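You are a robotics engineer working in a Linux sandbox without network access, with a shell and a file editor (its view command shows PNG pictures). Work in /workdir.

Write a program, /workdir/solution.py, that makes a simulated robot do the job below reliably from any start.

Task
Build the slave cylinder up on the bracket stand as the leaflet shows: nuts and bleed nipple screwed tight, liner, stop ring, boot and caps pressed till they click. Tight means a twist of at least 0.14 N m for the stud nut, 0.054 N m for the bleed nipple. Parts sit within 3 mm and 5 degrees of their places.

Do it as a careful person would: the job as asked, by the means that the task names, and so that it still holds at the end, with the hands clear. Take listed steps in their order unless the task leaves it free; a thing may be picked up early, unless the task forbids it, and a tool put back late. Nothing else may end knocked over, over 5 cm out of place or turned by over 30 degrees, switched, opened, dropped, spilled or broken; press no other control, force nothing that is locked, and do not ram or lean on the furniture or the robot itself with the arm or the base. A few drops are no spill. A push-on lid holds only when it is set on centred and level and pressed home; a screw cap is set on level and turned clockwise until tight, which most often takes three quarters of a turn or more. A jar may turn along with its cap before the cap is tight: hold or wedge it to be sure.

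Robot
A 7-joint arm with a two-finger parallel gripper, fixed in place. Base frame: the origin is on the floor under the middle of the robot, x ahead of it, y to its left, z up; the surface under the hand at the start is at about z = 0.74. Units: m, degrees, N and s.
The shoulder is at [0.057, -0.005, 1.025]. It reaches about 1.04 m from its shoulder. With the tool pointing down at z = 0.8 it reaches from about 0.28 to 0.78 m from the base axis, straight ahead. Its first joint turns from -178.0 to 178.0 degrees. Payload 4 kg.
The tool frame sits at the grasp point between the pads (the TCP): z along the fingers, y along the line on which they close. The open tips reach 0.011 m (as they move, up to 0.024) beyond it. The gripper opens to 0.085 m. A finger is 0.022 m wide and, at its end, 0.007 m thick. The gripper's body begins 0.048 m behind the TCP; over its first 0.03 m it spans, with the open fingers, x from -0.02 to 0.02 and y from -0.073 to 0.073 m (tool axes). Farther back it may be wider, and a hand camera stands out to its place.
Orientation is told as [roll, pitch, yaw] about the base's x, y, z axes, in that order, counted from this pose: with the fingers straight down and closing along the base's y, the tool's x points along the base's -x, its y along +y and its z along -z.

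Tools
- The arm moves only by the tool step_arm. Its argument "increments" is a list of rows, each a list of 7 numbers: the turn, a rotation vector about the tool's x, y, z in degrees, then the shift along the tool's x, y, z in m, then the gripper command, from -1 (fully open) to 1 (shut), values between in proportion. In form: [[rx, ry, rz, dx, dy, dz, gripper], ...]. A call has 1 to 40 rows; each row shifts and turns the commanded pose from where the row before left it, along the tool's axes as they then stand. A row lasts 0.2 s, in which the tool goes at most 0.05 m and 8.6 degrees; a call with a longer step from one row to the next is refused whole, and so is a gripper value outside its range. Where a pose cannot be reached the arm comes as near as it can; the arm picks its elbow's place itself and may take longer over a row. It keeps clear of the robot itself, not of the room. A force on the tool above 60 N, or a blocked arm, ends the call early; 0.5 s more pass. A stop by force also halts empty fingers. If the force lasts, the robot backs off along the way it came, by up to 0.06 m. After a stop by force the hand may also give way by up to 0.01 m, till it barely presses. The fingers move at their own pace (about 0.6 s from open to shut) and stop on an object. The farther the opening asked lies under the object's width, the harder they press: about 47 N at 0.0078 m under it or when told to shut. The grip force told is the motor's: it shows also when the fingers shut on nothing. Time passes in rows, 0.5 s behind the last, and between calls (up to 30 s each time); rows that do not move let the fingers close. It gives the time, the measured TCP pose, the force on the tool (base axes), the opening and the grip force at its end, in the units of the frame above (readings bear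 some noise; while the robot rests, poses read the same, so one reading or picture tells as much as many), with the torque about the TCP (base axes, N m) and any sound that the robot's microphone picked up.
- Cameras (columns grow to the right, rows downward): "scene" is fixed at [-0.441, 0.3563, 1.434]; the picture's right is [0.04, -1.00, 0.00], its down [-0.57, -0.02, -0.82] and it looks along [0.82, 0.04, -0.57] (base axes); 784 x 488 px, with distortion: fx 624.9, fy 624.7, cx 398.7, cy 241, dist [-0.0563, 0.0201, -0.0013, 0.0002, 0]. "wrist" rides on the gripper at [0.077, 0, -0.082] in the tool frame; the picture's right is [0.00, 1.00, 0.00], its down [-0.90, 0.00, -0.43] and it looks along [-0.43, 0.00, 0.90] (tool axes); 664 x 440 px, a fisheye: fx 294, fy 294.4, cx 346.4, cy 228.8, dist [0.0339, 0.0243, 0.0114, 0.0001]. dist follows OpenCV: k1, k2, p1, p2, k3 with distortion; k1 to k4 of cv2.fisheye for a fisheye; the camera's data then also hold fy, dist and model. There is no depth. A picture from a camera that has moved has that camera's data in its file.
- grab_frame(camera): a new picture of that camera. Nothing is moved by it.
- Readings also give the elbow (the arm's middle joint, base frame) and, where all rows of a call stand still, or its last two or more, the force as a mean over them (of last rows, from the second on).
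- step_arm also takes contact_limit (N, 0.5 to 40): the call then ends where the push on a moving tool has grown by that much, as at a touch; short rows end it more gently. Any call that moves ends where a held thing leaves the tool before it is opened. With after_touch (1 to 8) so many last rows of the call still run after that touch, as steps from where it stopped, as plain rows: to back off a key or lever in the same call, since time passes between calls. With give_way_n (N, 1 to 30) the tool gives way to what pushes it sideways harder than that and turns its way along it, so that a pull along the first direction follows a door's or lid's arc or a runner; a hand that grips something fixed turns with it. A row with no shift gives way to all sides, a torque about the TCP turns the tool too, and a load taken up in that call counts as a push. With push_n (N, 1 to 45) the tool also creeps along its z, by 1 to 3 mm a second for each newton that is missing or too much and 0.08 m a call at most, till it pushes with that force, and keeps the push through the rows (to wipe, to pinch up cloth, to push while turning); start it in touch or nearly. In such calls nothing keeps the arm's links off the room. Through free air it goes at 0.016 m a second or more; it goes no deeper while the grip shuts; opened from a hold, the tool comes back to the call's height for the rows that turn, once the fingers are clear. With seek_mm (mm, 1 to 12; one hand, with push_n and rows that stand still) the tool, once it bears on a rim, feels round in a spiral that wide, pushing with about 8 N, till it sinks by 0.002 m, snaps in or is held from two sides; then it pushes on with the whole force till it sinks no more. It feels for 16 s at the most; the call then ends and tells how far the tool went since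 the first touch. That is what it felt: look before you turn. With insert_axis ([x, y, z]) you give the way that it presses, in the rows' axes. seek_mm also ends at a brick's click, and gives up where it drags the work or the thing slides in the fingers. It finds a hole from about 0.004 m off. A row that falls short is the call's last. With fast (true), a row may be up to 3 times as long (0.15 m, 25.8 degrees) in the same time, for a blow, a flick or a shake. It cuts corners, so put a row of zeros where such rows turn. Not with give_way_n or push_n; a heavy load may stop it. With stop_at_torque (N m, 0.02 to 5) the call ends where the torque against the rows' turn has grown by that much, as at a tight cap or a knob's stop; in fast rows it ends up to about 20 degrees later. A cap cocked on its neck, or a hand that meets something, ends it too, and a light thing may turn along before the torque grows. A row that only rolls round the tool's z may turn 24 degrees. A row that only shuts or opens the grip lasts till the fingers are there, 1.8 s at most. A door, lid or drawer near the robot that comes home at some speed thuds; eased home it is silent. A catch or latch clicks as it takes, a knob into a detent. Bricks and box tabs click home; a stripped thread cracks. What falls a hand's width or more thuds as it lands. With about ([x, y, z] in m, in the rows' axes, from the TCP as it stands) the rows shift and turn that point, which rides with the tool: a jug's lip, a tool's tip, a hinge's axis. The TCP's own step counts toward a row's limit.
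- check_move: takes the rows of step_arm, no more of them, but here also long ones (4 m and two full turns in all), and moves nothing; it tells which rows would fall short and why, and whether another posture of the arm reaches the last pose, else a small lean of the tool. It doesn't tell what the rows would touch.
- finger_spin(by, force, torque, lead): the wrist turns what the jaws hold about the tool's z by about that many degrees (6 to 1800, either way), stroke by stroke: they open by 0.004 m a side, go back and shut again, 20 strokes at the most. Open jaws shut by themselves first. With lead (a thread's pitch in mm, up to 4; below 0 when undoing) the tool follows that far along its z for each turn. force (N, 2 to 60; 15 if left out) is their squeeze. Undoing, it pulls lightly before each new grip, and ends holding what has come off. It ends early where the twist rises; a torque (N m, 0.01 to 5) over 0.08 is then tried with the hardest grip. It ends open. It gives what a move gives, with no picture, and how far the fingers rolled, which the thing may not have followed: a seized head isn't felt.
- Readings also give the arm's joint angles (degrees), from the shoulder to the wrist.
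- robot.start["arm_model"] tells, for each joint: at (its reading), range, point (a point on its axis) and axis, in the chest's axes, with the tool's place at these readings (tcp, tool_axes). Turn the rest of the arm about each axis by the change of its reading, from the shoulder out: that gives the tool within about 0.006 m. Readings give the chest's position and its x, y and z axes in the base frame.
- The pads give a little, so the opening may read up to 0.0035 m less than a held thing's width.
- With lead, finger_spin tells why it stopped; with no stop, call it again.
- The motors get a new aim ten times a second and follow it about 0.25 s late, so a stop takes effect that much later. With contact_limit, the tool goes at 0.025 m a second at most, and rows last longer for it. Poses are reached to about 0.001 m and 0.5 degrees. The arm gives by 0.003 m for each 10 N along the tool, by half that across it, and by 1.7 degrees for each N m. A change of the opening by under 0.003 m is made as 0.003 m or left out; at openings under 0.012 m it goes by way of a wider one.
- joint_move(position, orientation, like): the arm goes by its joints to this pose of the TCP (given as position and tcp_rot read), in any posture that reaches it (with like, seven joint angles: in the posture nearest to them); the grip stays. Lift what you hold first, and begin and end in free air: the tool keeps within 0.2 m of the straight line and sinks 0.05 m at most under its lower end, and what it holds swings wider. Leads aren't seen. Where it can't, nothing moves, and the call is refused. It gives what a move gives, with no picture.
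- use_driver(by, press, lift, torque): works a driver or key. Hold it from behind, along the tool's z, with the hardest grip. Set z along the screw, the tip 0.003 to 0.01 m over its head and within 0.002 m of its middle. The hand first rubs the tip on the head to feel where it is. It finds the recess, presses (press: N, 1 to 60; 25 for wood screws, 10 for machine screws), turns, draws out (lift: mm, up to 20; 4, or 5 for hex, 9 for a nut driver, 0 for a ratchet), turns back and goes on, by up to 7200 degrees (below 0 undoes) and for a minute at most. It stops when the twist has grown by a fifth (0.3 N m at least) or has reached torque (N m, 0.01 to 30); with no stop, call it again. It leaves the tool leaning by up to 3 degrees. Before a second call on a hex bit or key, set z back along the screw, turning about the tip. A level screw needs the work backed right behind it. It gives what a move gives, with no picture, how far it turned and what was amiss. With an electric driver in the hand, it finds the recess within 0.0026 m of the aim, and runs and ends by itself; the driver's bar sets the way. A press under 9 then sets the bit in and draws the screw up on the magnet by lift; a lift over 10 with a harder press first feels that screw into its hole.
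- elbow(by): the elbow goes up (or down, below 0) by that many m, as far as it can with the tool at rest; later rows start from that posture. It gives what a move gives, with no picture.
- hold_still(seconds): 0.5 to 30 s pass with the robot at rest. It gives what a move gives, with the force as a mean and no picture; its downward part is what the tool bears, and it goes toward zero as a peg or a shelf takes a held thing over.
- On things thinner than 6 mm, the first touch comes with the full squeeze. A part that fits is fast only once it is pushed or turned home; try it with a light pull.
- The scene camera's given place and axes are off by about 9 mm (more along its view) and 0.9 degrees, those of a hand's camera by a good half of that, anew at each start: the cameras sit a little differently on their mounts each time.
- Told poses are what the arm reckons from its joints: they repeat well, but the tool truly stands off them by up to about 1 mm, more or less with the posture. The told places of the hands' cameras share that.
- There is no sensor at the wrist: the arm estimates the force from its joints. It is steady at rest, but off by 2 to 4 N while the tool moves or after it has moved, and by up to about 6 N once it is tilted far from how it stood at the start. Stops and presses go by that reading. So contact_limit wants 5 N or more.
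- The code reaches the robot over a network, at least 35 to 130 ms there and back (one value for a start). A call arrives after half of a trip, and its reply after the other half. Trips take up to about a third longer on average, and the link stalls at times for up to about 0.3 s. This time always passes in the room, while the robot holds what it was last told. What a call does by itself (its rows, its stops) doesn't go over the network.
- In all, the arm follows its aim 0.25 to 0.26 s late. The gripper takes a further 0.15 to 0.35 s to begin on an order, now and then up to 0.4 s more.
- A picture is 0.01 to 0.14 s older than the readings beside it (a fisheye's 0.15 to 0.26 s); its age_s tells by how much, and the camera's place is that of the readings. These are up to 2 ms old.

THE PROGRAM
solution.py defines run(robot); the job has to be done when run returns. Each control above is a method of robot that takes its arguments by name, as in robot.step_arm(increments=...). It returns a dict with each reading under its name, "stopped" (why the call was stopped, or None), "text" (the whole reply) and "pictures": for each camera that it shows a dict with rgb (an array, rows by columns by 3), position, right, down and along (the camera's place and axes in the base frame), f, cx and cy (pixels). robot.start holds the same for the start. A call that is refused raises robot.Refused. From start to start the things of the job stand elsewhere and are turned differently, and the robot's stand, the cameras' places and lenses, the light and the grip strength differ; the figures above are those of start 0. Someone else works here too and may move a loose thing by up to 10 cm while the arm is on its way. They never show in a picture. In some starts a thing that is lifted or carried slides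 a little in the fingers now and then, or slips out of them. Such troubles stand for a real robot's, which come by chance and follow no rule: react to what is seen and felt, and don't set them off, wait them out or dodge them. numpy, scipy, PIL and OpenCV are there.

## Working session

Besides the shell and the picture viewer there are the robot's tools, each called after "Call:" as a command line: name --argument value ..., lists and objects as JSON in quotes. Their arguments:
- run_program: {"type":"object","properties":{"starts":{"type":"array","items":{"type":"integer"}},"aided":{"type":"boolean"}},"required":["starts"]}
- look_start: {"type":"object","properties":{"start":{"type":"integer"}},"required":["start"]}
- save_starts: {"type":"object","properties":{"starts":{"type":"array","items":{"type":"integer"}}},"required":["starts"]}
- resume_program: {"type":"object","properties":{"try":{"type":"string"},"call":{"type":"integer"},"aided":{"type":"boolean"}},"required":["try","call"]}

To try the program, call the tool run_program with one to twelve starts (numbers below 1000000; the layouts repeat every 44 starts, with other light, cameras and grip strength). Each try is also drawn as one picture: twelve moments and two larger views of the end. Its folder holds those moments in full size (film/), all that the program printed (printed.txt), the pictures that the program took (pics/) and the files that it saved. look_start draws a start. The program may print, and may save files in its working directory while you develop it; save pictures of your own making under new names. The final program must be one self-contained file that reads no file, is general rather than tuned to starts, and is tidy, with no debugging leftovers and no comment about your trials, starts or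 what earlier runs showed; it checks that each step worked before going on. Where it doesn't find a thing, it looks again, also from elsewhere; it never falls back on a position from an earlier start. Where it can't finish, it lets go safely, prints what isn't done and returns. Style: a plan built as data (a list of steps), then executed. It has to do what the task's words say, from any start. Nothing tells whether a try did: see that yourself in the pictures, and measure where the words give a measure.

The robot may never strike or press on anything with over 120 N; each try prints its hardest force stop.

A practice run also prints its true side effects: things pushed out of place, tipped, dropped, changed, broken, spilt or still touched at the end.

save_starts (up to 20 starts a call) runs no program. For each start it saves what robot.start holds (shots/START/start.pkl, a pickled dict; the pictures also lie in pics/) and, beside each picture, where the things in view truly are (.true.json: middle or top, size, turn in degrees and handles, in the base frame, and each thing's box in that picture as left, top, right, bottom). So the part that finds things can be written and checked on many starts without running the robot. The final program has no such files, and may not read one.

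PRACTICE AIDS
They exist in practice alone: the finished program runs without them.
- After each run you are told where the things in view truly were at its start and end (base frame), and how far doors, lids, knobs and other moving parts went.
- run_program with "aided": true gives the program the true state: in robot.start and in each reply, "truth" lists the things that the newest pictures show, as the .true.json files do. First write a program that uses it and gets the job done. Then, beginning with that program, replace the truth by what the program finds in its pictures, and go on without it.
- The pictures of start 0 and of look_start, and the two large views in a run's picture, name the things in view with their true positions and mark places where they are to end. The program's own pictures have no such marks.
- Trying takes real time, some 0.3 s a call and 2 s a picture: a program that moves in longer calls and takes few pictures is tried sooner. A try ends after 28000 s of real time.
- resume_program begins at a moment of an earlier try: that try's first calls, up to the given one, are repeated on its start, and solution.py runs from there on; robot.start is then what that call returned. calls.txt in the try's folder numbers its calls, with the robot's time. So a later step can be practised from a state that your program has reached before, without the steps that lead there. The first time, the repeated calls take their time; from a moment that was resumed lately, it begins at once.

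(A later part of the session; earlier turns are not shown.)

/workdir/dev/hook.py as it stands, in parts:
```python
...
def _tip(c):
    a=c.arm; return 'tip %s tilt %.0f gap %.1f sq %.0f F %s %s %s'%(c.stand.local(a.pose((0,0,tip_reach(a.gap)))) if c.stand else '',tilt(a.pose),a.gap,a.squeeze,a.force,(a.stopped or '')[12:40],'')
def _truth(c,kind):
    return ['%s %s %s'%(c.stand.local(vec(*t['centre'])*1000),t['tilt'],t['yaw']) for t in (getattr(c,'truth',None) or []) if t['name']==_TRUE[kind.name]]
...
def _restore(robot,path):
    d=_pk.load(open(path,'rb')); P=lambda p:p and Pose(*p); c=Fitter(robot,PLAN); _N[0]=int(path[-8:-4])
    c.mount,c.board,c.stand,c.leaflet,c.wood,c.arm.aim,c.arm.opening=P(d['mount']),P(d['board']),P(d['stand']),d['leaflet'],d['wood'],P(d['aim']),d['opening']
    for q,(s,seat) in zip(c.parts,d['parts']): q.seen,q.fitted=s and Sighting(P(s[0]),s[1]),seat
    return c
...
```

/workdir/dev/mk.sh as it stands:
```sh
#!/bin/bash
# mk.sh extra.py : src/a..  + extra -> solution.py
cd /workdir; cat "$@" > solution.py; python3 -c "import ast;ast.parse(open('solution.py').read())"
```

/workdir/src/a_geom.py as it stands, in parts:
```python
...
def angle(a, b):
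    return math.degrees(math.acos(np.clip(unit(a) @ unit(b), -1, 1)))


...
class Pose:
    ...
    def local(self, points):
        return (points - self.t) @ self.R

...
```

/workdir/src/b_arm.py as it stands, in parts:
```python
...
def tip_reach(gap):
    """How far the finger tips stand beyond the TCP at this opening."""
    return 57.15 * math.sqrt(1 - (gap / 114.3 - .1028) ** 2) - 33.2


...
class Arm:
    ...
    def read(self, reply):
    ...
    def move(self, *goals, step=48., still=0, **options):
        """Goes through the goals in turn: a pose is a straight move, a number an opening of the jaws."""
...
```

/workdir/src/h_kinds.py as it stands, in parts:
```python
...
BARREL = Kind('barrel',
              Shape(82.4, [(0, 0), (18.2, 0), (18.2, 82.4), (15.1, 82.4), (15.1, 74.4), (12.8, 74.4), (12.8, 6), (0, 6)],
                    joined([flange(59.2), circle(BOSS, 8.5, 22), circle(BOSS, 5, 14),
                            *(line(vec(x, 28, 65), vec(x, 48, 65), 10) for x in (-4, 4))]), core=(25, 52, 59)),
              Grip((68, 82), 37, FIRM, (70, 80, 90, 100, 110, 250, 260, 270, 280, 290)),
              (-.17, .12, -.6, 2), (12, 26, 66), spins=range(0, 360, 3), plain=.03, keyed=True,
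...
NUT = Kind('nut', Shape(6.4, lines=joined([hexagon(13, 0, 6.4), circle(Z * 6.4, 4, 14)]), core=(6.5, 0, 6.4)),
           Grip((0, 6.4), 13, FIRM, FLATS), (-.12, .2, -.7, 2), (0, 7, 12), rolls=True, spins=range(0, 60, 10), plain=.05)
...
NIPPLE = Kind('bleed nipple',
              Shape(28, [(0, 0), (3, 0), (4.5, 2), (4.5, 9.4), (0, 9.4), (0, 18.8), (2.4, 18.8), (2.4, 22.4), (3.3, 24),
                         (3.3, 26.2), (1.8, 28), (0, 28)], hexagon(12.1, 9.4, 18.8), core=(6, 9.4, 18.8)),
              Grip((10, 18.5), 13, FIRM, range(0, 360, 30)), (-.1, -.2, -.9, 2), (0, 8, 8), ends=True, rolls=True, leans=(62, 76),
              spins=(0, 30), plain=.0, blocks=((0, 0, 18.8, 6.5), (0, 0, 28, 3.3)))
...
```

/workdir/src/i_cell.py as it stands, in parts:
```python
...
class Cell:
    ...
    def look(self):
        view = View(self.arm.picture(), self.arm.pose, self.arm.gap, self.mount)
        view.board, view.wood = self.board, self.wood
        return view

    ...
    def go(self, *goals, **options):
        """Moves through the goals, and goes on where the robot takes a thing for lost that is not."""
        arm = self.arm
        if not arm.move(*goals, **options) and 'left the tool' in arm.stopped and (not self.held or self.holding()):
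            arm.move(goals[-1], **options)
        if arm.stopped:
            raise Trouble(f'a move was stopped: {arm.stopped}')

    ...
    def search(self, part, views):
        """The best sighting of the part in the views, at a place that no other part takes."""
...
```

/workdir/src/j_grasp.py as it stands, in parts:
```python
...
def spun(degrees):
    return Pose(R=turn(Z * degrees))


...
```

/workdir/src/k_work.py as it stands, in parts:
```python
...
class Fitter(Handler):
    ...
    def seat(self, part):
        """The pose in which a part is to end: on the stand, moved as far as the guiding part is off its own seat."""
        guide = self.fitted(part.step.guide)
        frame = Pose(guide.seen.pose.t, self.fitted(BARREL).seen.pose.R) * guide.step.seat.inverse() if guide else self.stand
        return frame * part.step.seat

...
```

```bash
cd /workdir && cat > exp/nut.py <<'EOF'

def run(robot):
    c=_restore(robot,'/workdir/runs/045_start0/state0177.pkl'); arm=c.arm
    part=[p for p in c.parts if p.kind is NUT][1]
    stroke,tips,travel,pitch=60,1.6,6.6,1.25
    strokes=travel/pitch*6
    start=arm.pose; arm.aim=start; arm.opening=19
    print('begin',_tip(c))
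    for done in range(0,30,5):
        levels = [start + -Z * travel * min(1, (done + k) / strokes) for k in range(5)]
        c.go(*(goal for level in levels for goal in (19, level, 9, level * spun(stroke))))
        print(done,_tip(c),'aim-pose',arm.aim.t-arm.pose.t,angle(arm.aim.x,arm.pose.x),arm.joints,arm.reply['text'][:300] if done==25 else '')
    c.look(); print(_truth(c,NUT))
EOF
dev/mk.sh src/*.py dev/hook.py exp/nut.py; sed -n 1,125p src/i_cell.py
```

```text
# ---------------------------------------------------------------- getting about and looking

CAMERA = vec(78, 0, -82)
ARM_BASE = prism(Pose(), *SHOULDER[:2], 1080, 50)
SURVEY = ((-210, -60, 220, 180), (-210, -60, 220, 90), (60, -40, 170, 90),
          (300, -20, 220, 90), (400, -60, 220, 0), (300, -130, 220, -50))
SURVEY_AGAIN = ((-300, -110, 170, 130), (-130, -140, 170, 0), (-60, 20, 190, 180), (110, 20, 190, 0), (60, -170, 170, 180),
                (260, -150, 150, 180), (420, -150, 150, 90), (400, 20, 150, 90))
LOOKS = np.array([turn(heading(way) * tilt) @ axes(-Z, heading(side)) for side in range(0, 360, 15)
                  for tilt, ways in ((0, 1), (12, 8), (24, 12), (36, 12)) for way in range(0, 360, 360 // ways)])


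@dataclass(eq=False)
class Part:
    """The part for a step: where it was last seen, where something else was taken for it, whether it is fitted,
    the directions in which the hand met something on its way to it, and the pose in which the hand laid it down."""
    step: 'Step'
    seen: Sighting = None
    mistaken: list = field(default_factory=list)
    fitted: bool = False
    barred: list = field(default_factory=list)
    laid: Pose = None

    @property
    def kind(self):
        return self.step.kind

    def prisms(self):
        pose, shape = self.seen.pose, self.kind.shape
        foot = pose * Pose(-Z * shape.height / 2)
        if self.kind.blocks and pose.z[2] > .9:
            return [prism(foot, *block) for block in self.kind.blocks]
        rise = abs(pose.z[2])
        run = math.sqrt(max(0, 1 - rise ** 2))
        frame = Pose(pose.t, axes(Z, pose.z + 1e-6 * X))
        top = shape.height / 2 * rise + shape.radius * run
        return [prism(frame, 0, 0, top, shape.radius * rise, shape.height / 2 * run, shape.radius * (1 - rise))]


class Cell:
    """The robot at the bench, with what it has seen of the bench."""

    def __init__(self, robot, plan):
        self.arm = Arm(robot)
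        self.mount, self.wood = Pose(), 0
        self.board = self.stand = self.leaflet = None
        self.held = self.grip = self.hold = self.load = self.origin = None
        self.parts = [Part(step) for step in plan]

    def supports(self):
        return board_prisms(self.board) + stand_prisms(self.stand)

    def prisms(self, *without):
        parts = [part for part in self.parts if part.seen and part not in without]
        return self.supports() + [self.leaflet, ARM_BASE] + [p for part in parts for p in part.prisms()]

    def mounted_edges(self, eye):
        """The edges of the stand, and of the barrel once it is on, that show from eye; all in the stand's frame."""
        points, tangents = stand_edges(eye)
        mounted = [part for part in self.parts if part.fitted]
        screens = stand_prisms(self.stand) + [p for part in mounted for p in part.prisms()]
        sight = self.stand(points[:, None] + unit(eye - points)[:, None] * np.arange(4, 130, 6)[:, None])
        shown = np.maximum(*distances(sight, screens)).min(0).reshape(len(points), -1).min(1) > -.3
        edges = [(points[shown], tangents[shown])]
        for pose in (self.stand.inverse() * part.seen.pose for part in mounted if part.kind is BARREL):
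            points, tangents = BARREL.shape.outline(pose.local(eye))
            shown = pose(points)[:, 2] > BRACKET_TOP
            edges.append((pose(points[shown]), tangents[shown] @ pose.R.T))
        return joined(edges)

    def look(self):
        view = View(self.arm.picture(), self.arm.pose, self.arm.gap, self.mount)
        view.board, view.wood = self.board, self.wood
        return view

    def holding(self):
        return self.arm.squeeze > 1.2 and 2 < self.arm.gap < self.grip.width + 2.5

    def go(self, *goals, **options):
        """Moves through the goals, and goes on where the robot takes a thing for lost that is not."""
        arm = self.arm
        if not arm.move(*goals, **options) and 'left the tool' in arm.stopped and (not self.held or self.holding()):
            arm.move(goals[-1], **options)
        if arm.stopped:
            raise Trouble(f'a move was stopped: {arm.stopped}')

    def travel(self, goal, opening=None):
        """Goes to a pose in free air, directly or else by way of a pose high over the bench."""
        high = Pose(vec(*self.stand.t[:2], BOARD_LEVEL + 300), axes(-Z, -self.stand.t * (1, 1, 0)))
        if not (self.cross(goal, opening) or self.cross(high) and self.cross(goal, opening)):
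            raise Trouble('there is no clear way')

    def cross(self, goal, opening=None):
        """Goes to a pose by the lowest way that clears everything. False if there is none."""
        arm, prisms, start = self.arm, self.prisms(), self.arm.aim
        gaps = np.linspace(arm.gap, arm.gap if opening is None else opening, 5)
        arrival = (goal,) if opening is None else (opening, goal)

        def clear(poses, gaps, margin):
            return all(clearance(pose, gap, prisms, self.load) > margin for pose in poses for gap in set(gaps))

        def straight(low, high, gap):
            count = math.ceil(max(norm(high.t - low.t) / 8, angle(high.x, low.x) / 4, angle(high.z, low.z) / 3, 1))
            margin = min(4, clearance(low, gap, prisms, self.load) - .5)
            return clear((between(low, high, (k + 1) / count) for k in range(count)), [gap], margin)

        if (norm(goal.t - start.t) < 70 and max(angle(goal.x, start.x), angle(goal.z, start.z)) < 20
                and clear([start], gaps, 3) and straight(start, goal, gaps[-1])):
            self.go(*arrival, still=2)
            return True
        for height in BOARD_LEVEL + vec(0, 75, 110, 145, 180, 220, 270, 330):
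            up, over = raised(start, height), raised(goal, height)
            if up is None or over is None:
                continue
            first, last = posture(up), posture(over)
            count = math.ceil((abs(last - first) / (2, 2, 3, 3, 5, 5, 10)).max()) + 2
            if (clear(map(tool_pose, np.linspace(first, last, count)), gaps[:1], 18) and clear([over], gaps, 6)
                    and straight(start, up, gaps[0]) and straight(goal, over, gaps[-1])):
                if norm(up.t - start.t) > 1:
                    self.go(up)
                if not arm.swing(over):
                    return False
                self.go(*arrival, still=2)
                return True
        return False
```

Call:
resume_program --try "045_start0" --call 202 --aided true

```text
start 0: the program ran to its end; ended at 568 s after 7 calls; force stops 0; side effects: slave nut1 is still touched; picture: runs/047_start0/film.png
truly, at the start (base frame, m): flange gasket middle [0.235, 0.663, 0.761], turned -45.0 degrees; cylinder barrel middle [0.241, 0.5, 0.793], turned -45.0 degrees; thick washer middle [0.156, 0.601, 0.761], turned -45.0 degrees; thick washer middle [0.191, 0.566, 0.761], turned -45.0 degrees; return spring middle [0.822, 0.2, 0.751], turned 111.0 degrees; cup seal middle [0.689, 0.304, 0.752], turned 180.0 degrees; cylinder piston middle [0.573, 0.179, 0.765], turned 171.0 degrees; clutch rod middle [0.707, 0.205, 0.789], turned -45.0 degrees; steel liner middle [0.315, 0.576, 0.76], turned -45.0 degrees; stud nut middle [0.117, 0.562, 0.763], turned -45.0 degrees; stud nut middle [0.152, 0.527, 0.763], turned -45.0 degrees; brass stop ring middle [0.761, 0.161, 0.756], turned -23.0 degrees; bleed nipple middle [0.496, 0.148, 0.758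], turned 66.0 degrees; red dust cap middle [0.626, 0.003, 0.746], turned -139.0 degrees; rubber boot middle [0.54, 0.059, 0.77], turned 70.0 degrees; blue rod tip middle [0.717, 0.253, 0.76], turned -113.0 degrees
truly, at the end (base frame, m): flange gasket middle [0.485, 0.36, 0.821], turned -45.0 degrees; cylinder barrel middle [0.487, 0.363, 0.81], turned -45.0 degrees; thick washer middle [0.512, 0.331, 0.83], turned -110.0 degrees; thick washer middle [0.457, 0.388, 0.83], turned -124.0 degrees; return spring middle [0.822, 0.2, 0.751], turned 111.0 degrees; cup seal middle [0.689, 0.305, 0.752], turned -179.0 degrees; cylinder piston middle [0.573, 0.179, 0.765], turned 171.0 degrees; clutch rod middle [0.707, 0.205, 0.789], turned -45.0 degrees; steel liner middle [0.405, 0.44, 0.812], turned -116.0 degrees; stud nut middle [0.513, 0.331, 0.834], turned -117.0 degrees; stud nut middle [0.456, 0.388, 0.835], turned 75.0 degrees; brass stop ring middle [0.761, 0.161, 0.756], turned -23.0 degrees; bleed nipple middle [0.496, 0.148, 0.758], turned 66.0 degrees; red dust cap middle [0.626, 0.003, 0.746], turned -139.0 degrees; rubber boot middle [0.54, 0.059, 0.77], turned 70.0 degrees; blue rod tip middle [0.717, 0.253, 0.76], turned -113.0 degrees
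begin tip [47.4 -2.9 85.8] tilt 0 gap 19.2 sq 0 F [-0.7  0.7 -0.5]  
0 tip [47.6 -4.  84. ] tilt 0 gap 12.8 sq 23 F [-0.7 -3.   0.4]   aim-pose [0.5 1.  0.9] 0.22353911274100735 [ 66.5  47.6  42.2  79.8 -33.2  65.2  85. ] 
5 tip [48.1 -4.  82.4] tilt 0 gap 12.8 sq 22 F [-0.9 -3.2  0.3]   aim-pose [0.2 1.3 1.4] 0.3160842043005101 [ 66.5  47.7  42.1  79.8 -33.2  65.1  84.8] 
10 tip [48.1 -4.  81.5] tilt 0 gap 12.8 sq 22 F [ 0.1 -4.2  0.6]   aim-pose [0.2 1.2 1.3] 0.4121626014576407 [ 66.5  47.9  42.   79.7 -33.   65.1  84.5] 
15 tip [47.7 -3.9 80. ] tilt 0 gap 12.8 sq 23 F [-0.9 -3.8  0.4]   aim-pose [0.3 0.9 1.7] 0.09984876365865568 [ 66.3  48.   41.8  79.7 -33.1  65.   84.8] 
20 tip [47.1 -3.5 78.2] tilt 0 gap 12.8 sq 18 F [-2.  -3.2  0.2]   aim-pose [0.5 0.3 2.5] 0.2827356972340865 [ 66.4  48.1  41.9  80.  -33.5  64.7  85.1] 
25 tip [47.9 -4.  78.1] tilt 0 gap 12.8 sq 23 F [-2.2 -3.2  1.9]   aim-pose [0.3 1.1 1.6] 0.20015087798228404 [ 65.9  47.9  40.9  79.8 -32.5  64.5  84.8] t: 567.5
position: [0.4565, 0.3869, 0.855]
tcp_rot: [-0.1, -0.1, -74.9]
ft_force: [-2.2, -3.2, 1.9]
ft_torque: [0.16, 0.12, 0.03]
finger_gap: 0.0128
grasp_force: 23.0
joint angles: [65.9, 47.9, 40.9, 79.8, -32.5, 64.5, 84.8]
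elbow: [0.1949, 0.2849, 1.304]
joints allow a turn about the tool's z of: [
['[127.3  -3.3  81. ] 0 -117.0', '[46.7 -3.5 82. ] 0 75.0']
```

```bash
cd /workdir && dev/G 045_start38 "inspect bleed" 48 0 170; grep -h -o "! .*" runs/04[45]_*/log.txt | sed -E 's/row [0-9]+/row N/; s/[0-9.]+ (N|m|mm)/X/g' | sort | uniq -c | sort -rn | cut -c1-200
```

```text
357 inspect bleed nipple True lying [404. -31.1 6.8] tilt 90 q 0.21 lead 16 err [-0.5 -0.4 -0.4] 90 p56
357 grasp_for bleed nipple skew0 cost 7.9 tilt 10->80 open 25 drop 4.0 p56
363 lower short 0.0 tip [405.9 -32.2 4.1] tilt 10 gap 25.2 sq 0 F [-0.7 0.9 0.1] p57
367 ! refused joint_move it found no way there; nothing moved
370 follow_roll INHAND [1.2 0.5 -0.1] tilt 1/0 p58
370 tb bleed nipple True m 0.39 seat [1.2 -0.3 0.] INHAND [1.2 0.5 -0.1] tilt 1/0 p58
372 lower short 0.0 tip [85.3 -36.4 99.1] tilt 80 gap 12.0 sq 33 F [-1.7 1.3 -0.2] p58
374 set_in bleed nipple tip [85.9 -35.9 120.5] tilt 80 gap 18.9 sq 0 F [1.6 0.4 -2.2] p58
378 lower short 0.0 tip [86.8 -37.2 93.6] tilt 0 gap 18.9 sq 0 F [-1.2 0.2 -0.1] p58
398 TROUBLE screw bleed nipple the bleed nipple does not get tight | tip [86.2 -36.8 90.6] tilt 0 gap 20.7 sq 0 F [-1. 0.6 -1.3] p58 ['[85.6 -35.8 124.9] 1 160.0']
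404 lower short 0.0 tip [86.4 -36.3 104.7] tilt 0 gap 34.8 sq 0 F [-0.9 0.3 2.] p58
410 lower short 0.0 tip [86.9 -36.9 91.] tilt 0 gap 34.8 sq 0 F [-1.1 -0.2 0.1] p58
412 straighten bleed nipple True p58
416 lower short 0.0 tip [87. -36.7 93.3] tilt 0 gap 19.2 sq 0 F [-0.5 0.2 -0.8] p58
436 TROUBLE screw bleed nipple the bleed nipple does not get tight | tip [86.4 -37. 90.6] tilt 0 gap 20.7 sq 0 F [-0.6 -0.2 -1.7] p58 ['[85.6 -35.8 124.9] 1 160.0']
442 lower short 0.0 tip [86.5 -36.5 104.6] tilt 0 gap 34.8 sq 0 F [-1.6 0. 1.7] p58
448 lower short 0.0 tip [86.7 -37. 90.2] tilt 0 gap 35.1 sq 0 F [0.1 -1.5 0.] p58
450 straighten bleed nipple True p58
454 lower short 0.0 tip [86.9 -36.6 93.3] tilt 0 gap 19.2 sq 0 F [-0.7 -0.4 -1.3] p58
474 TROUBLE screw bleed nipple the bleed nipple does not get tight | tip [86.5 -36.5 90.1] tilt 0 gap 20.7 sq 0 F [-0.8 -0.1 -1.] p58 ['[85.6 -35.8 124.9] 1 160.0']
480 lower short 0.0 tip [86.7 -36.4 104.8] tilt 0 gap 34.8 sq 0 F [-1.5 -0.3 2.2] p58
486 lower short 0.0 tip [86.6 -36.6 90.5] tilt 0 gap 35.1 sq 0 F [-0.6 -0.6 -1.3] p58
488 straighten bleed nipple True p58
492 lower short 0.0 tip [86.7 -36.7 92.8] tilt 0 gap 19.2 sq 0 F [-0.6 -0.5 -1.2] p58
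512 TROUBLE screw bleed nipple the bleed nipple does not get tight | tip [86.4 -36.9 90.3] tilt 0 gap 20.7 sq 0 F [-1.4 0.1 -1.7] p58 ['[85.6 -35.8 124.9] 1 160.0']
518 lower short 0.0 tip [86.9 -36.4 104.6] tilt 0 gap 34.8 sq 0 F [-1.4 0.5 2.6] p58
524 lower short 0.0 tip [86.7 -37.1 90.5] tilt 0 gap 35.1 sq 0 F [-0.7 -0.5 -1.7] p58
526 straighten bleed nipple True p58
530 lower short 0.0 tip [86.9 -37.1 93.2] tilt 0 gap 19.2 sq 0 F [-1.1 -0.1 -1.] p58
550 TROUBLE screw bleed nipple the bleed nipple does not get tight | tip [86.5 -36.7 90.4] tilt 0 gap 20.7 sq 0 F [-0.8 0.8 -1.] p58 ['[85.6 -35.8 124.9] 1 160.0']
556 lower short 0.0 tip [86.9 -36. 104.5] tilt 0 gap 34.8 sq 0 F [-0.6 0. 2.3] p58
562 lower short 0.0 tip [86.7 -36.9 90.8] tilt 0 gap 35.7 sq 0 F [0.5 0.9 -1.8] p58
564 straighten bleed nipple True p58
568 lower short 0.0 tip [87. -36.7 93.6] tilt 0 gap 18.9 sq 0 F [0.1 0.2 -0.6] p58
573 ! finger_spin the twist at the wrist rose to the torque asked for None
574 screw bleed nipple tip [86.5 -37.1 116.1] tilt 0 gap 18.0 sq 0 F [-0.8 1.2 -2.1] p58
582 inspect red cap True standing [456.9 -18.9 -4.6] tilt 180 q 0.55 lead 28 err [0.2 0.3 -0.5] 180 p60
582 grasp_for red cap None p60
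582 grasp_for red cap None p60
582 grasp_for red cap skew0 cost 7.4 tilt 30->60 open 24 drop 4.1 p60
588 lower short 0.0 tip [457. -18.4 -3.2] tilt 30 gap 24.9 sq 0 F [0. 0.1 -3.] p61
592 ! refused joint_move it found no way there; nothing moved
595 lower short 0.0 tip [300. -171.1 11.] tilt 60 gap 12.9 sq 19 F [-0.2 -1.8 -0.9] p61
604 inspect red cap True lying [302.2 -171.9 7.5] tilt 90 q 0.45 lead 19 err [0.5 0. -0.6] 88 p63
604 grasp_for red cap skew0 cost 6.5 tilt 40->50 open 24 drop 2.2 p63
610 lower short 0.0 tip [300.8 -166. 10.3] tilt 40 gap 24.9 sq 0 F [-0.3 0.9 -2.5] p64
616 tb red cap True m 0.39 seat [1.4 -0.3 0.] INHAND [-0.1 -0.3 1.1] tilt 2/0 p65
619 lower short 6.0 tip [89.1 -37.4 105.4] tilt 50 gap 12.3 sq 21 F [0.4 0.8 -0.5] STOP p65
621 set_in red cap tip [88.8 -37.7 131.2] tilt 50 gap 18.3 sq 0 F [0.8 1.3 -2.] p65
     70 ! step_arm None snap
     59 ! finger_spin the twist at the wrist rose to the torque asked for None
     45 ! step_arm stopped in row N: the held thing left the tool; the commanded pose is now the measured one None
     42 ! refused joint_move it found no way there; nothing moved
     19 ! step_arm stopped in row N: it sank and bears again, or is held from two sides; the commanded pose is now the measured one None
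      9 ! step_arm stopped in row N: the held thing left the tool; the commanded pose is now the measured one snap
      2 ! step_arm None thud
      2 ! joint_move the held thing left the tool; the commanded pose is now the measured one thud
      2 ! joint_move the held thing left the tool; the commanded pose is now the measured one None
      1 ! step_arm stopped in row N: the held thing left the tool; the commanded pose is now the measured one thud
      1 ! step_arm stopped in row N: the force on the tool passed its limit at X (the readings are from after the stop); the commanded pose is now the measured one snap
```

```bash
cd /workdir && cat > dev/s_screw.py <<'EOF'
import re,sys,glob
for f in sorted(glob.glob('/workdir/runs/04[345]_*/log.txt')):
    L=open(f).read().split('\n'); out=[]; last=None; seat=''
    for l in L:
        w=l.split()
        if len(w)<3: continue
        if w[2]=='lower': last=int(w[0]); 
        if w[2]=='take_bearings' and 'nipple' in l: seat=re.search(r'seat \[[^]]*\]',l).group(0)
        if w[2]=='screw' or (w[2]=='TROUBLE' and w[3]=='screw'):
            out.append(('N'+seat[4:] if 'nipple' in l else 'n')+str(int(w[0])-last)+('!' if w[2]=='TROUBLE' else ''))
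    print(f.split('/')[3],*out)
EOF
python dev/s_screw.py; grep -h -A2 "take_bearings blue" runs/04[345]_*/log.txt | grep -E "take_b|lower" | sed -E 's/ +/ /g; s/stand \[[^]]*\]//; s/cpu.*//; s/take_bearings blue tip True//' | cut -c1-120 | paste - - | cut -c1-200
```

```text
043_start4
044_start0 n17 n17 N [1.  0.2 0. ]12
044_start12 n13 n13 N [ 0.  -0.3  0. ]12
044_start13 n17 n13
044_start15 n13 n17 N [ 1.  -0.8  0. ]12
044_start17 n13 n13 N [-0.  -0.3  0. ]9
044_start2 n13 n13 N1! N20! N1! N2! N21! N20! N20!
044_start22 n13 n13
044_start26 n13 n17 N [-0.8 -0.5  0. ]12
044_start38
044_start7 n17 n17 N [ 0.2 -0.   0. ]1! N [ 0.2 -0.1  0. ]12
044_start8 n13 n13
044_start9 n16 n13 N [ 0.1 -0.1  0. ]9
045_start0 n13 n6! n1! n1! n2! n1! n1! n1! n1!
045_start11 n13 n13 N [ 0.3 -0.4  0. ]9
045_start13 n13 n13 N [-0.6  0.5  0. ]9
045_start14 n13 n13 N [0.6 0.  0. ]9
045_start15 n13 n17 N [ 0.6 -0.   0. ]12
045_start2 n13 n13 N [-0.4  0.1  0. ]12
045_start22
045_start31 n13 n17 N [-0.1 -0.   0. ]1!
045_start38 n13 n13 N [ 1.2 -0.3  0. ]20! N [ 1.2 -0.3  0. ]20! N [ 1.2 -0.3  0. ]20! N [ 1.2 -0.3  0. ]20! N [ 1.2 -0.3  0. ]20! N [ 1.2 -0.3  0. ]6
045_start5 n13 n13 N [ 0.1 -0.6  0. ]9
045_start7 n13 n13 N [0.3 0.1 0. ]12
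045_start8 n17 n13 N [1.5 0.1 0. ]12
 584 1540   match 0.52 seat [-0.1 0.2 -0. ] INHAND [-0. 0.3 -0.8] tilt 0/0 	 482 1297   match 0.37 seat [ 1.1 -0.4 -0. ] INHAND [ 0.3 0.2 -0.3] tilt 0/0 
 486 1307 lower short 31.0 tip [ 85.9 -3. 149.9] tilt 0 gap 16.0 sq 43 F [ 0.3 -0.1 3.5] ow 6: the force on the tool 	 501 1323   match 0.42 seat [ 0.8 -0.5 -0. ] 
1213 2914   match 0.53 seat [ 0.4 0. -0. ] INHAND [ 1.7 0. -0.9] tilt 1/0 	1217 2924 lower short 31.0 tip [ 84.9 -3.1 148.1] tilt 60 gap 16.1 sq 35 F [ 0.4 -0.6 2.4] ow 6: the force on the tool 
1235 2944   match 0.44 seat [-0.5 -0.2 -0. ] 	 559 1440   match 0.45 seat [ 0.1 0.2 -0. ] INHAND [-0.9 -0.3 -1. ] tilt 0/0 
 563 1451 lower short 28.7 tip [ 85.8 -2.3 147.6] tilt 0 gap 16.0 sq 39 F [0.7 0.3 3.5] ow 6: the force on the tool 	 575 1463   match 0.45 seat [ 0.4 0.1 -0. ] 
 484 1277   match 0.41 seat [ 0.6 -0.4 -0. ] INHAND [ 0.8 0.2 -0.4] tilt 0/0 	 488 1287 lower short 28.1 tip [ 85.8 -3.5 147. ] tilt 0 gap 15.7 sq 44 F [-0.9 -1.6 -0.6] ow 6: the force on the tool 
 498 1298   match 0.45 seat [ 0.7 0.2 -0. ] 	 501 1308   match 0.44 seat [-0.3 -1. -0. ] 
 512 1262   match 0.48 seat [-0.3 0.2 -0. ] INHAND [1. 0.2 0.2] tilt 0/0 	 515 1271 lower short 32.0 tip [ 84.4 0.8 154.2] tilt 20 gap 16.1 sq 52 F [0.4 0.2 4.3] ow 7: the force on the tool 
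 533 1290   match 0.45 seat [ 0.3 -0.8 -0. ] 	 515 1384   match 0.42 seat [ 0.8 -0.5 -0. ] INHAND [ 0. -0.6 -0.9] tilt 0/0 
 518 1394 lower short 30.9 tip [ 85.8 -3.1 149.8] tilt 0 gap 15.6 sq 46 F [-0.9 -0.1 2.6] ow 8: the force on the tool 	 532 1409   match 0.43 seat [-0.3 -0.7 -0. ] 
 623 1702   match 0.41 seat [-1.4 -1. -0. ] INHAND [ 0.5 -0.3 -0.2] tilt 0/0 	 626 1710 lower short 29.7 tip [ 84.2 -3.6 148.6] tilt 0 gap 16.0 sq 36 F [ 2.4 -0.5 0.6] ow 5: the force on the tool 
 636 1721   match 0.38 seat [-0.5 -0.4 -0. ] 	 600 1475   match 0.38 seat [ 0.3 -0.9 -0. ] INHAND [ 0.8 0.1 -0.2] tilt 0/0 
 604 1485 lower short 28.9 tip [ 88.7 -3.1 147.8] tilt 0 gap 15.5 sq 46 F [0.4 1.3 0.6] ow 6: the force on the tool 	 617 1498   match 0.41 seat [ 0.3 -0. -0. ] 
 510 1323   match 0.55 seat [ 0.8 0.6 -0. ] INHAND [ 1.3 0.5 -0.2] tilt 0/0 	 514 1334 lower short 33.0 tip [ 86.5 -2.1 152.8] tilt 50 gap 15.6 sq 31 F [ 0.8 -0.5 1.7] ow 6: the force on the tool 
 532 1354   match 0.40 seat [ 1.8 1.1 -0. ] 	 535 1362   match 0.44 seat [ 0.1 0.6 -0. ] 
 512 1337   match 0.52 seat [ 0.3 -0.1 -0. ] INHAND [ 0.9 0. -2.5] tilt 1/0 	 515 1345 lower short 32.1 tip [ 87. -3.4 149. ] tilt 50 gap 15.6 sq 39 F [ 1.2 -1.7 1.6] ow 6: the force on the tool 
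 585 1439   match 0.39 seat [-0. 1. -0.] 	 588 1450   match 0.39 seat [-0.4 0.1 -0. ] 
 591 1464   match 0.39 seat [ 0. 0.8 -0. ] 	 705 2511   match 0.39 seat [ 0.8 -0.1 -0. ] INHAND [-0. -0.5 -1.3] tilt 0/0 
 708 2519 lower short 29.8 tip [ 86.6 -3. 148.7] tilt 0 gap 15.6 sq 43 F [0.2 1.6 1.8] ow 6: the force on the tool 	 721 2532   match 0.41 seat [ 1.3 -0.2 -0. ] 
 504 1315   match 0.52 seat [ 0.2 -0.5 -0. ] INHAND [-0.3 0.1 -0.7] tilt 0/0 	 508 1326 lower short 29.3 tip [ 86.2 -3. 150.2] tilt 10 gap 16.1 sq 50 F [-0.7 -1.3 2.3] ow 8: the force on the tool 
 518 1337   match 0.43 seat [ 0.5 -0.5 -0. ] 	 513 1332   match 0.35 seat [ 0.9 0.3 -0. ] INHAND [ 0.1 -0.6 -0.7] tilt 0/0 
 516 1342 lower short 27.2 tip [ 86.3 -2.4 146.1] tilt 0 gap 16.0 sq 50 F [-2.2 -3.4 1.1] ow 7: the force on the tool 	 526 1352   match 0.36 seat [ 0.4 0.1 -0. ] 
```

```bash
cd /workdir && ls runs/045_start31/state*; sed -n 350,364p runs/045_start31/calls.txt; cat > exp/nip.py <<'EOF'

def run(robot):
    import glob
    c=_restore(robot,sorted(glob.glob('/workdir/runs/045_start31/state03[0-4]*.pkl'))[-1]); arm=c.arm
    arm.aim=arm.pose; arm.opening=4
    def show(n):
        c.look(); print(n,_tip(c),_truth(c,NIPPLE),_truth(c,BARREL))
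    show('hover')
    z0=c.stand.local(arm.pose((0,0,tip_reach(arm.gap))))[2]
    for z in (112,108,106,104,102.1):
        arm.move(arm.aim+Z*(z-z0),step=1,still=2); z0=z
        show(z)
    arm.move(19,still=2); show('open')
    arm.move(arm.aim+Z*18,step=15,still=2); show('up')
EOF
dev/mk.sh src/*.py dev/hook.py exp/nip.py
```

```text
runs/045_start31/state0021.pkl
runs/045_start31/state0041.pkl
runs/045_start31/state0088.pkl
runs/045_start31/state0109.pkl
runs/045_start31/state0129.pkl
runs/045_start31/state0151.pkl
runs/045_start31/state0183.pkl
runs/045_start31/state0225.pkl
runs/045_start31/state0249.pkl
runs/045_start31/state0270.pkl
runs/045_start31/state0293.pkl
runs/045_start31/state0335.pkl
350 926.1 s step_arm
351 934.6 s joint_move
352 935.8 s step_arm
353 935.9 s grab_frame
354 937.4 s step_arm
355 942.3 s step_arm
356 943.4 s step_arm
357 945.0 s step_arm
358 946.0 s step_arm
359 947.4 s step_arm
360 954.4 s joint_move
361 956.0 s step_arm
362 959.3 s step_arm
363 971.8 s step_arm
364 972.9 s step_arm
```

Call:
resume_program --try "045_start31" --call 354 --aided true

```text
start 31: the program ran to its end; ended at 950 s after 15 calls; force stops 0; side effects: none; picture: runs/048_start31/film.png
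truly, at the start (base frame, m): flange gasket middle [0.306, 0.663, 0.761], turned -45.0 degrees; cylinder barrel middle [0.311, 0.5, 0.793], turned -45.0 degrees; thick washer middle [0.226, 0.601, 0.761], turned -45.0 degrees; thick washer middle [0.262, 0.566, 0.761], turned -45.0 degrees; return spring middle [0.675, 0.342, 0.769], turned 137.0 degrees; cup seal middle [0.679, 0.279, 0.757], turned 95.0 degrees; cylinder piston middle [0.581, 0.035, 0.765], turned -91.0 degrees; clutch rod middle [0.778, 0.205, 0.789], turned -45.0 degrees; steel liner middle [0.385, 0.576, 0.76], turned -45.0 degrees; stud nut middle [0.187, 0.562, 0.763], turned -45.0 degrees; stud nut middle [0.223, 0.527, 0.763], turned -45.0 degrees; brass stop ring middle [0.695, 0.004, 0.752], turned 144.0 degrees; bleed nipple middle [0.681, 0.057, 0.758], turned 134.0 degrees; red dust cap middle [0.66, 0.209, 0.758], turned 20.0 degrees; rubber boot middle [0.688, 0.162, 0.77], turned -13.0 degrees; blue rod tip middle [0.635, 0.003, 0.76], turned 149.0 degrees
truly, at the end (base frame, m): cylinder barrel middle [0.558, 0.362, 0.81], turned -45.0 degrees; thick washer middle [0.583, 0.332, 0.83], turned -110.0 degrees; thick washer middle [0.528, 0.388, 0.83], turned -111.0 degrees; cylinder piston middle [0.554, 0.361, 0.832], turned -67.0 degrees; clutch rod middle [0.778, 0.205, 0.789], turned -45.0 degrees; steel liner middle [0.475, 0.44, 0.812], turned -118.0 degrees; stud nut middle [0.583, 0.332, 0.834], turned -117.0 degrees; stud nut middle [0.527, 0.388, 0.834], turned 57.0 degrees; brass stop ring middle [0.554, 0.361, 0.851], turned 174.0 degrees; bleed nipple middle [0.53, 0.345, 0.847], turned -176.0 degrees; red dust cap middle [0.66, 0.209, 0.758], turned 20.0 degrees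; rubber boot middle [0.688, 0.162, 0.77], turned -13.0 degrees; bracket stand middle [0.514, 0.401, 0.797], turned -45.0 degrees; slave cylinder job board middle [0.47, 0.357, 0.758], turned -45.0 degrees; slave cylinder leaflet middle [0.762, 0.496, 0.873], turned -49.0 degrees; box spanner middle [0.198, 0.467, 0.812], turned -45.0 degrees
hover tip [ 85.3 -32.  119.1] tilt 90 gap 13.5 sq 38 F [ 0.7 -0.1  2. ]   ['[ 88.4 -34.2 116.2] 0 -175.0'] ['[87.4  0.4 56.2] 0 -45.0']
112 tip [ 85.3 -32.2 112.2] tilt 90 gap 13.5 sq 38 F [0.6 0.1 3.5]   ['[ 89.1 -34.9 109.2] 0 -175.0'] ['[87.4  0.4 56.2] 0 -45.0']
108 tip [ 85.6 -32.4 107.9] tilt 90 gap 13.5 sq 38 F [0.8 0.7 4. ]   ['[ 89.1 -34.9 105.2] 0 -175.0'] ['[87.4  0.4 56.2] 0 -45.0']
106 tip [ 85.4 -32.3 105.6] tilt 90 gap 13.5 sq 38 F [0.3 0.4 3.6]   ['[ 89.1 -34.9 102.2] 0 -175.0'] ['[87.4  0.4 56.2] 0 -45.0']
104 tip [ 85.6 -32.4 104.6] tilt 90 gap 13.5 sq 38 F [-0.1  0.5  3.2]   ['[ 89.1 -34.9 101.2] 0 -175.0'] ['[87.4  0.4 56.2] 0 -45.0']
102.1 tip [ 85.7 -32.2 102.5] tilt 90 gap 13.5 sq 38 F [-0.7 -0.2  4.4]   ['[ 89.1 -34.9  99.2] 0 -175.0'] ['[87.4  0.4 56.2] 0 -45.0']
open tip [ 85.8 -32.4 102.5] tilt 90 gap 19.1 sq 0 F [-0.5 -0.2  3. ]   ['[ 79.9 -31.5  93.2] 50 -176.0'] ['[87.4  0.4 56.2] 0 -45.0']
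up tip [ 85.5 -32.3 120.7] tilt 90 gap 19.1 sq 0 F [-1.8 -0.1  1.3]   ['[ 79.9 -31.5  93.2] 50 -176.0'] ['[87.4  0.4 56.2] 0 -45.0']
```

```bash
cd /workdir && sed -n 125,270p src/i_cell.py; cat dev/d3.py
```

```text
        return False

    def viewpoint(self, target, side=None, standoff=55., past=()):
        """A tool pose that shows the target from near, the camera toward side if that is given."""
        options, prisms, screens = [], self.prisms(), self.prisms(*past)
        tilts = np.degrees(np.arccos(np.minimum(1, -LOOKS[:, 2, 2])))
        toward = unit(LOOKS @ (CAMERA - Z * standoff))
        costs = tilts / 25 + np.arccos(np.clip(LOOKS[:, :, 0] @ self.arm.aim.x, -1, 1)) / 3
        if side is not None:
            costs += 5 * np.arccos(np.clip(toward @ unit(side), -1, 1))
        for farther in (0, 20, 45, 80, 130, 200):
            options += [(cost + farther / 25, R, standoff + farther) for cost, R in zip(costs, LOOKS)]
        for _, R, distance in sorted(options, key=lambda option: option[0]):
            pose = Pose(target - R[:, 2] * distance, R)
            sight = target + unit(pose(CAMERA) - target) * np.arange(14, 140, 7)[:, None]
            if (posture(pose) is not None and np.maximum(*distances(sight, screens)).min() > 0
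                    and clearance(pose, WIDE, prisms, self.load) > 12):
                return pose
        raise Trouble('there is no place to look from')

    def look_down(self, frame, x, y, height, side):
        """A picture from high above a place of the frame, the camera toward side."""
        pose = raised(Pose(frame((x, y, height)), axes(-Z, frame.R @ heading(side))), 0)
        if pose is None:
            pose = raised(Pose(frame((x, y, height)), axes(-Z, frame.R @ heading(side / 2))), 0)
        if self.leaflet:
            self.travel(pose, WIDE if self.load is None else None)
        elif self.arm.swing(pose):
            self.go(WIDE, pose)
        else:
            raise Trouble('there is no way to a view of the bench')
        return self.look()

    def survey(self):
        """Finds the stand, calibrates the camera on board and stand, and looks for all parts."""
        arm = self.arm
        stand, _ = locate_stand(View(arm.reply['pictures']['wrist'], arm.pose, arm.gap, self.mount))
        for attempt in range(6):
            side = min((0, 180), key=lambda b: angle(stand.R @ heading(b), arm.pose.x))
            view = self.look_down(stand, 30, -60, 280, side)
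            expected, (stand, share) = stand, locate_stand(view)
            if share > .15 and norm(stand.t - expected.t) < 40:
                break
            if share < .1:
                stand = Pose((*heading(50 - 50 * (attempt % 3))[:2] * 550, BOARD_LEVEL), turn(Z * (-40 - 50 * (attempt % 3))))
        else:
            raise Trouble('the stand is not to be seen')
        views = [view] + [self.look_down(stand, *place) for place in SURVEY]
        self.mount, self.board, self.stand = calibrate(views, self.mount, None, stand)
        if min(match(views, board_edges, self.board), match(views, stand_edges, self.stand)) < .45:
            raise Trouble('board and stand do not fit their outlines')
        self.wood = wood_colour(views, self.board)
        for view in views:
            view.board, view.wood = self.board, self.wood
        self.leaflet = locate_leaflet(views, self.board)
        for part in sorted(self.parts, key=lambda part: PLAINEST_FIRST.index(part.kind)):
            part.seen = self.search(part, views)

    def move_stand(self, stand):
        for part in self.parts:
            if part.fitted:
                part.seen.pose = stand * self.stand.inverse() * part.seen.pose
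        self.stand = stand

    def gauge(self, view):
        """Refits the stand, with all that is on it, to a view. False if it is not where it was."""
        stand = fit_pose([view], self.mounted_edges, self.stand, moves(0, 1, 2, 5), (6, 3, 2, 2))
        there = match([view], self.mounted_edges, stand) > .31 and abs(stand.t[2] - self.board.t[2]) < 3
        if there:
            self.move_stand(stand)
        return there

    def find_stand(self):
        """Looks for the stand anew from high above."""
        for side in (0, 180, 90, -90):
            view = self.look_down(self.stand, 30, -60, 280, side)
            stand = sought(view, self.mounted_edges, locate_stand(view)[0], 15)
            if match([view], self.mounted_edges, stand) > .4:
                return self.move_stand(stand + Z * (self.board.t[2] - stand.t[2]))
        raise Trouble('the stand is not to be seen')

    def search(self, part, views):
        """The best sighting of the part in the views, at a place that no other part takes."""
        kind, found = part.kind, []
        taken = [p for other in self.parts if other is not part and other.seen for p in other.prisms()] + [self.leaflet]
        peaks = [(peak, likeness) for peak, likeness in colour_peaks(kind, views, self.board, self.supports(), 6)
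                 if np.maximum(*distances(peak - 3 * Z, taken)).min() > -1
                 and not any(norm((peak - place)[:2]) < 15 for place in part.mistaken)]
        for reach, (peak, likeness) in [(10, peak) for peak in peaks] + [(10 + kind.shape.height / 3, peak) for peak in peaks[:1]]:
            showing = sorted((view for view in views if view.sees(peak)), key=lambda view: norm(view.pose.t - peak))
            seen = showing and examine(kind, showing[:3], peak, reach, self.supports())
            if seen and seen.quality > kind.plain - .1:
                found.append((seen.quality + 2 * likeness, seen))
                if seen.quality > 2 * kind.plain + .05:
                    break
        return max(found, key=lambda pair: pair[0], default=(0, None))[1]

    def find(self, part):
        """Looks for a part: around its last place, then all over the bench from two sets of viewpoints."""
        rounds = [SURVEY, SURVEY_AGAIN]
        if part.seen:
            x, y, _ = self.board.local(part.seen.pose.t)
            rounds.insert(0, [(x, min(y, 0), 150, side) for side in (0, 90, 180)])
        part.seen = None
        for places in rounds:
            views = [self.look_down(self.board, *place) for place in places]
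            part.seen = self.search(part, views)
            if part.seen:
                return
        part.mistaken = []
        raise Trouble(f'the {part.kind.name} is not to be seen')

    def inspect(self, part):
        """Looks at a part from near, and from more sides till it is plain how it rests. False if it is not there."""
        kind, views = part.kind, []
        along = unit(part.seen.pose.z * (1, 1, 0) + 1e-3 * self.arm.aim.x)
        first = None if part.seen.attitude == 'standing' else along + Z
        for side in (first, Z - along, np.cross(along, Z) + Z / 2, np.cross(Z, along) + Z / 2):
            top = part.seen.pose.t + Z * max(0, kind.shape.height / 2 - 15)
            self.travel(self.viewpoint(top, side, 45, past=[part]), WIDE)
            views.append(self.look())
            seen = examine(kind, views, part.seen.pose.t, 6, self.supports(), part.laid)
            if seen.quality >= kind.plain:
                part.seen = seen
                if seen.lead > 10 and (seen.attitude == 'standing' or len(views) > 1):
                    break
            elif len(views) > 1 and seen.quality < kind.plain - .15:
                break
        return seen.quality >= kind.plain

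    def locate(self, part):
        """Makes sure where a part is and how it rests."""
        for searched in range(5):
            if part.seen:
                if self.inspect(part):
                    return
                if searched:
                    part.mistaken.append(part.seen.pose.t)
            part.laid = None
            self.find(part)
        raise Trouble(f'the {part.kind.name} is not to be made out')


from lib import *
KN={k.name:k for k in PLAINEST_FIRST}
PP=lambda p:p and Pose(*p[:2])
def recs(run):
    f=open(glob.glob(f'/workdir/runs/{run}*/data.pkl')[0] if not os.path.exists(f'/workdir/runs/{run}/data.pkl') else f'/workdir/runs/{run}/data.pkl','rb'); E=[]
    while f.peek(1): E.append(pickle.load(f))
    return E
def view(e,mount=None):
    p=dict(e['pic']); p['rgb']=cv2.imdecode(p['rgb'],1); s=e['state']
    v=View(p,Pose(e['t'],e['R']),e['gap'],mount or PP(s['mount'])); v.board,v.wood=PP(s['board']),s['wood']; v.truth=e['truth']; v.stand=PP(s['stand']); return v
def over(e,k=1):
    v=view(e); im=v.rgb.clip(0,255).astype(np.uint8).copy(); im=cv2.resize(im,None,fx=k,fy=k,interpolation=cv2.INTER_CUBIC); pr=lambda P:(v.project(P)+.5)*k-.5
    if v.stand:
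        for o,p in ((stand_edges,v.stand),(board_edges,v.board)): dots(im,pr(p(o(p.local(v.pose.t))[0])),(0,255,0),.7)
    for n,s,seat in e['state']['parts']:
        if s: p=PP(s); P=p(KN[n].shape.outline(p.local(v.pose.t))[0]); dots(im,pr(P[v.sees(P)]),(255,0,255),.6)
    cv2.putText(im,e['name'],(5,15),0,.5,(255,255,0),1); return im
def sheet(ims,cols,path='/workdir/pics/t.png'):
    ims=ims+[ims[0]*0]*(-len(ims)%cols); cv2.imwrite(path,np.vstack([np.hstack(ims[i:i+cols]) for i in range(0,len(ims),cols)])[...,::-1])
def cell(e):
    s=e['state']; c=Fitter.__new__(Fitter); c.mount,c.board,c.stand,c.wood,c.load=PP(s['mount']),PP(s['board']),PP(s['stand']),s['wood'],None
    c.leaflet=slab(c.board,-560,620,300,500,240)
    c.parts=[Part(st,q and Sighting(PP(q),q[2]),[],seat) for st,(n,q,seat) in zip(PLAN,s['parts'])]
    return c
if __name__=='__main__':
    ims=[]
    for a in sys.argv[1:]:
        r,ks=a.split(':'); E=recs(r); ims+=[over(E[int(k)]) for k in ks.split(',')]
    sheet(ims,min(3 if len(ims)>4 else 2,len(ims)))
```

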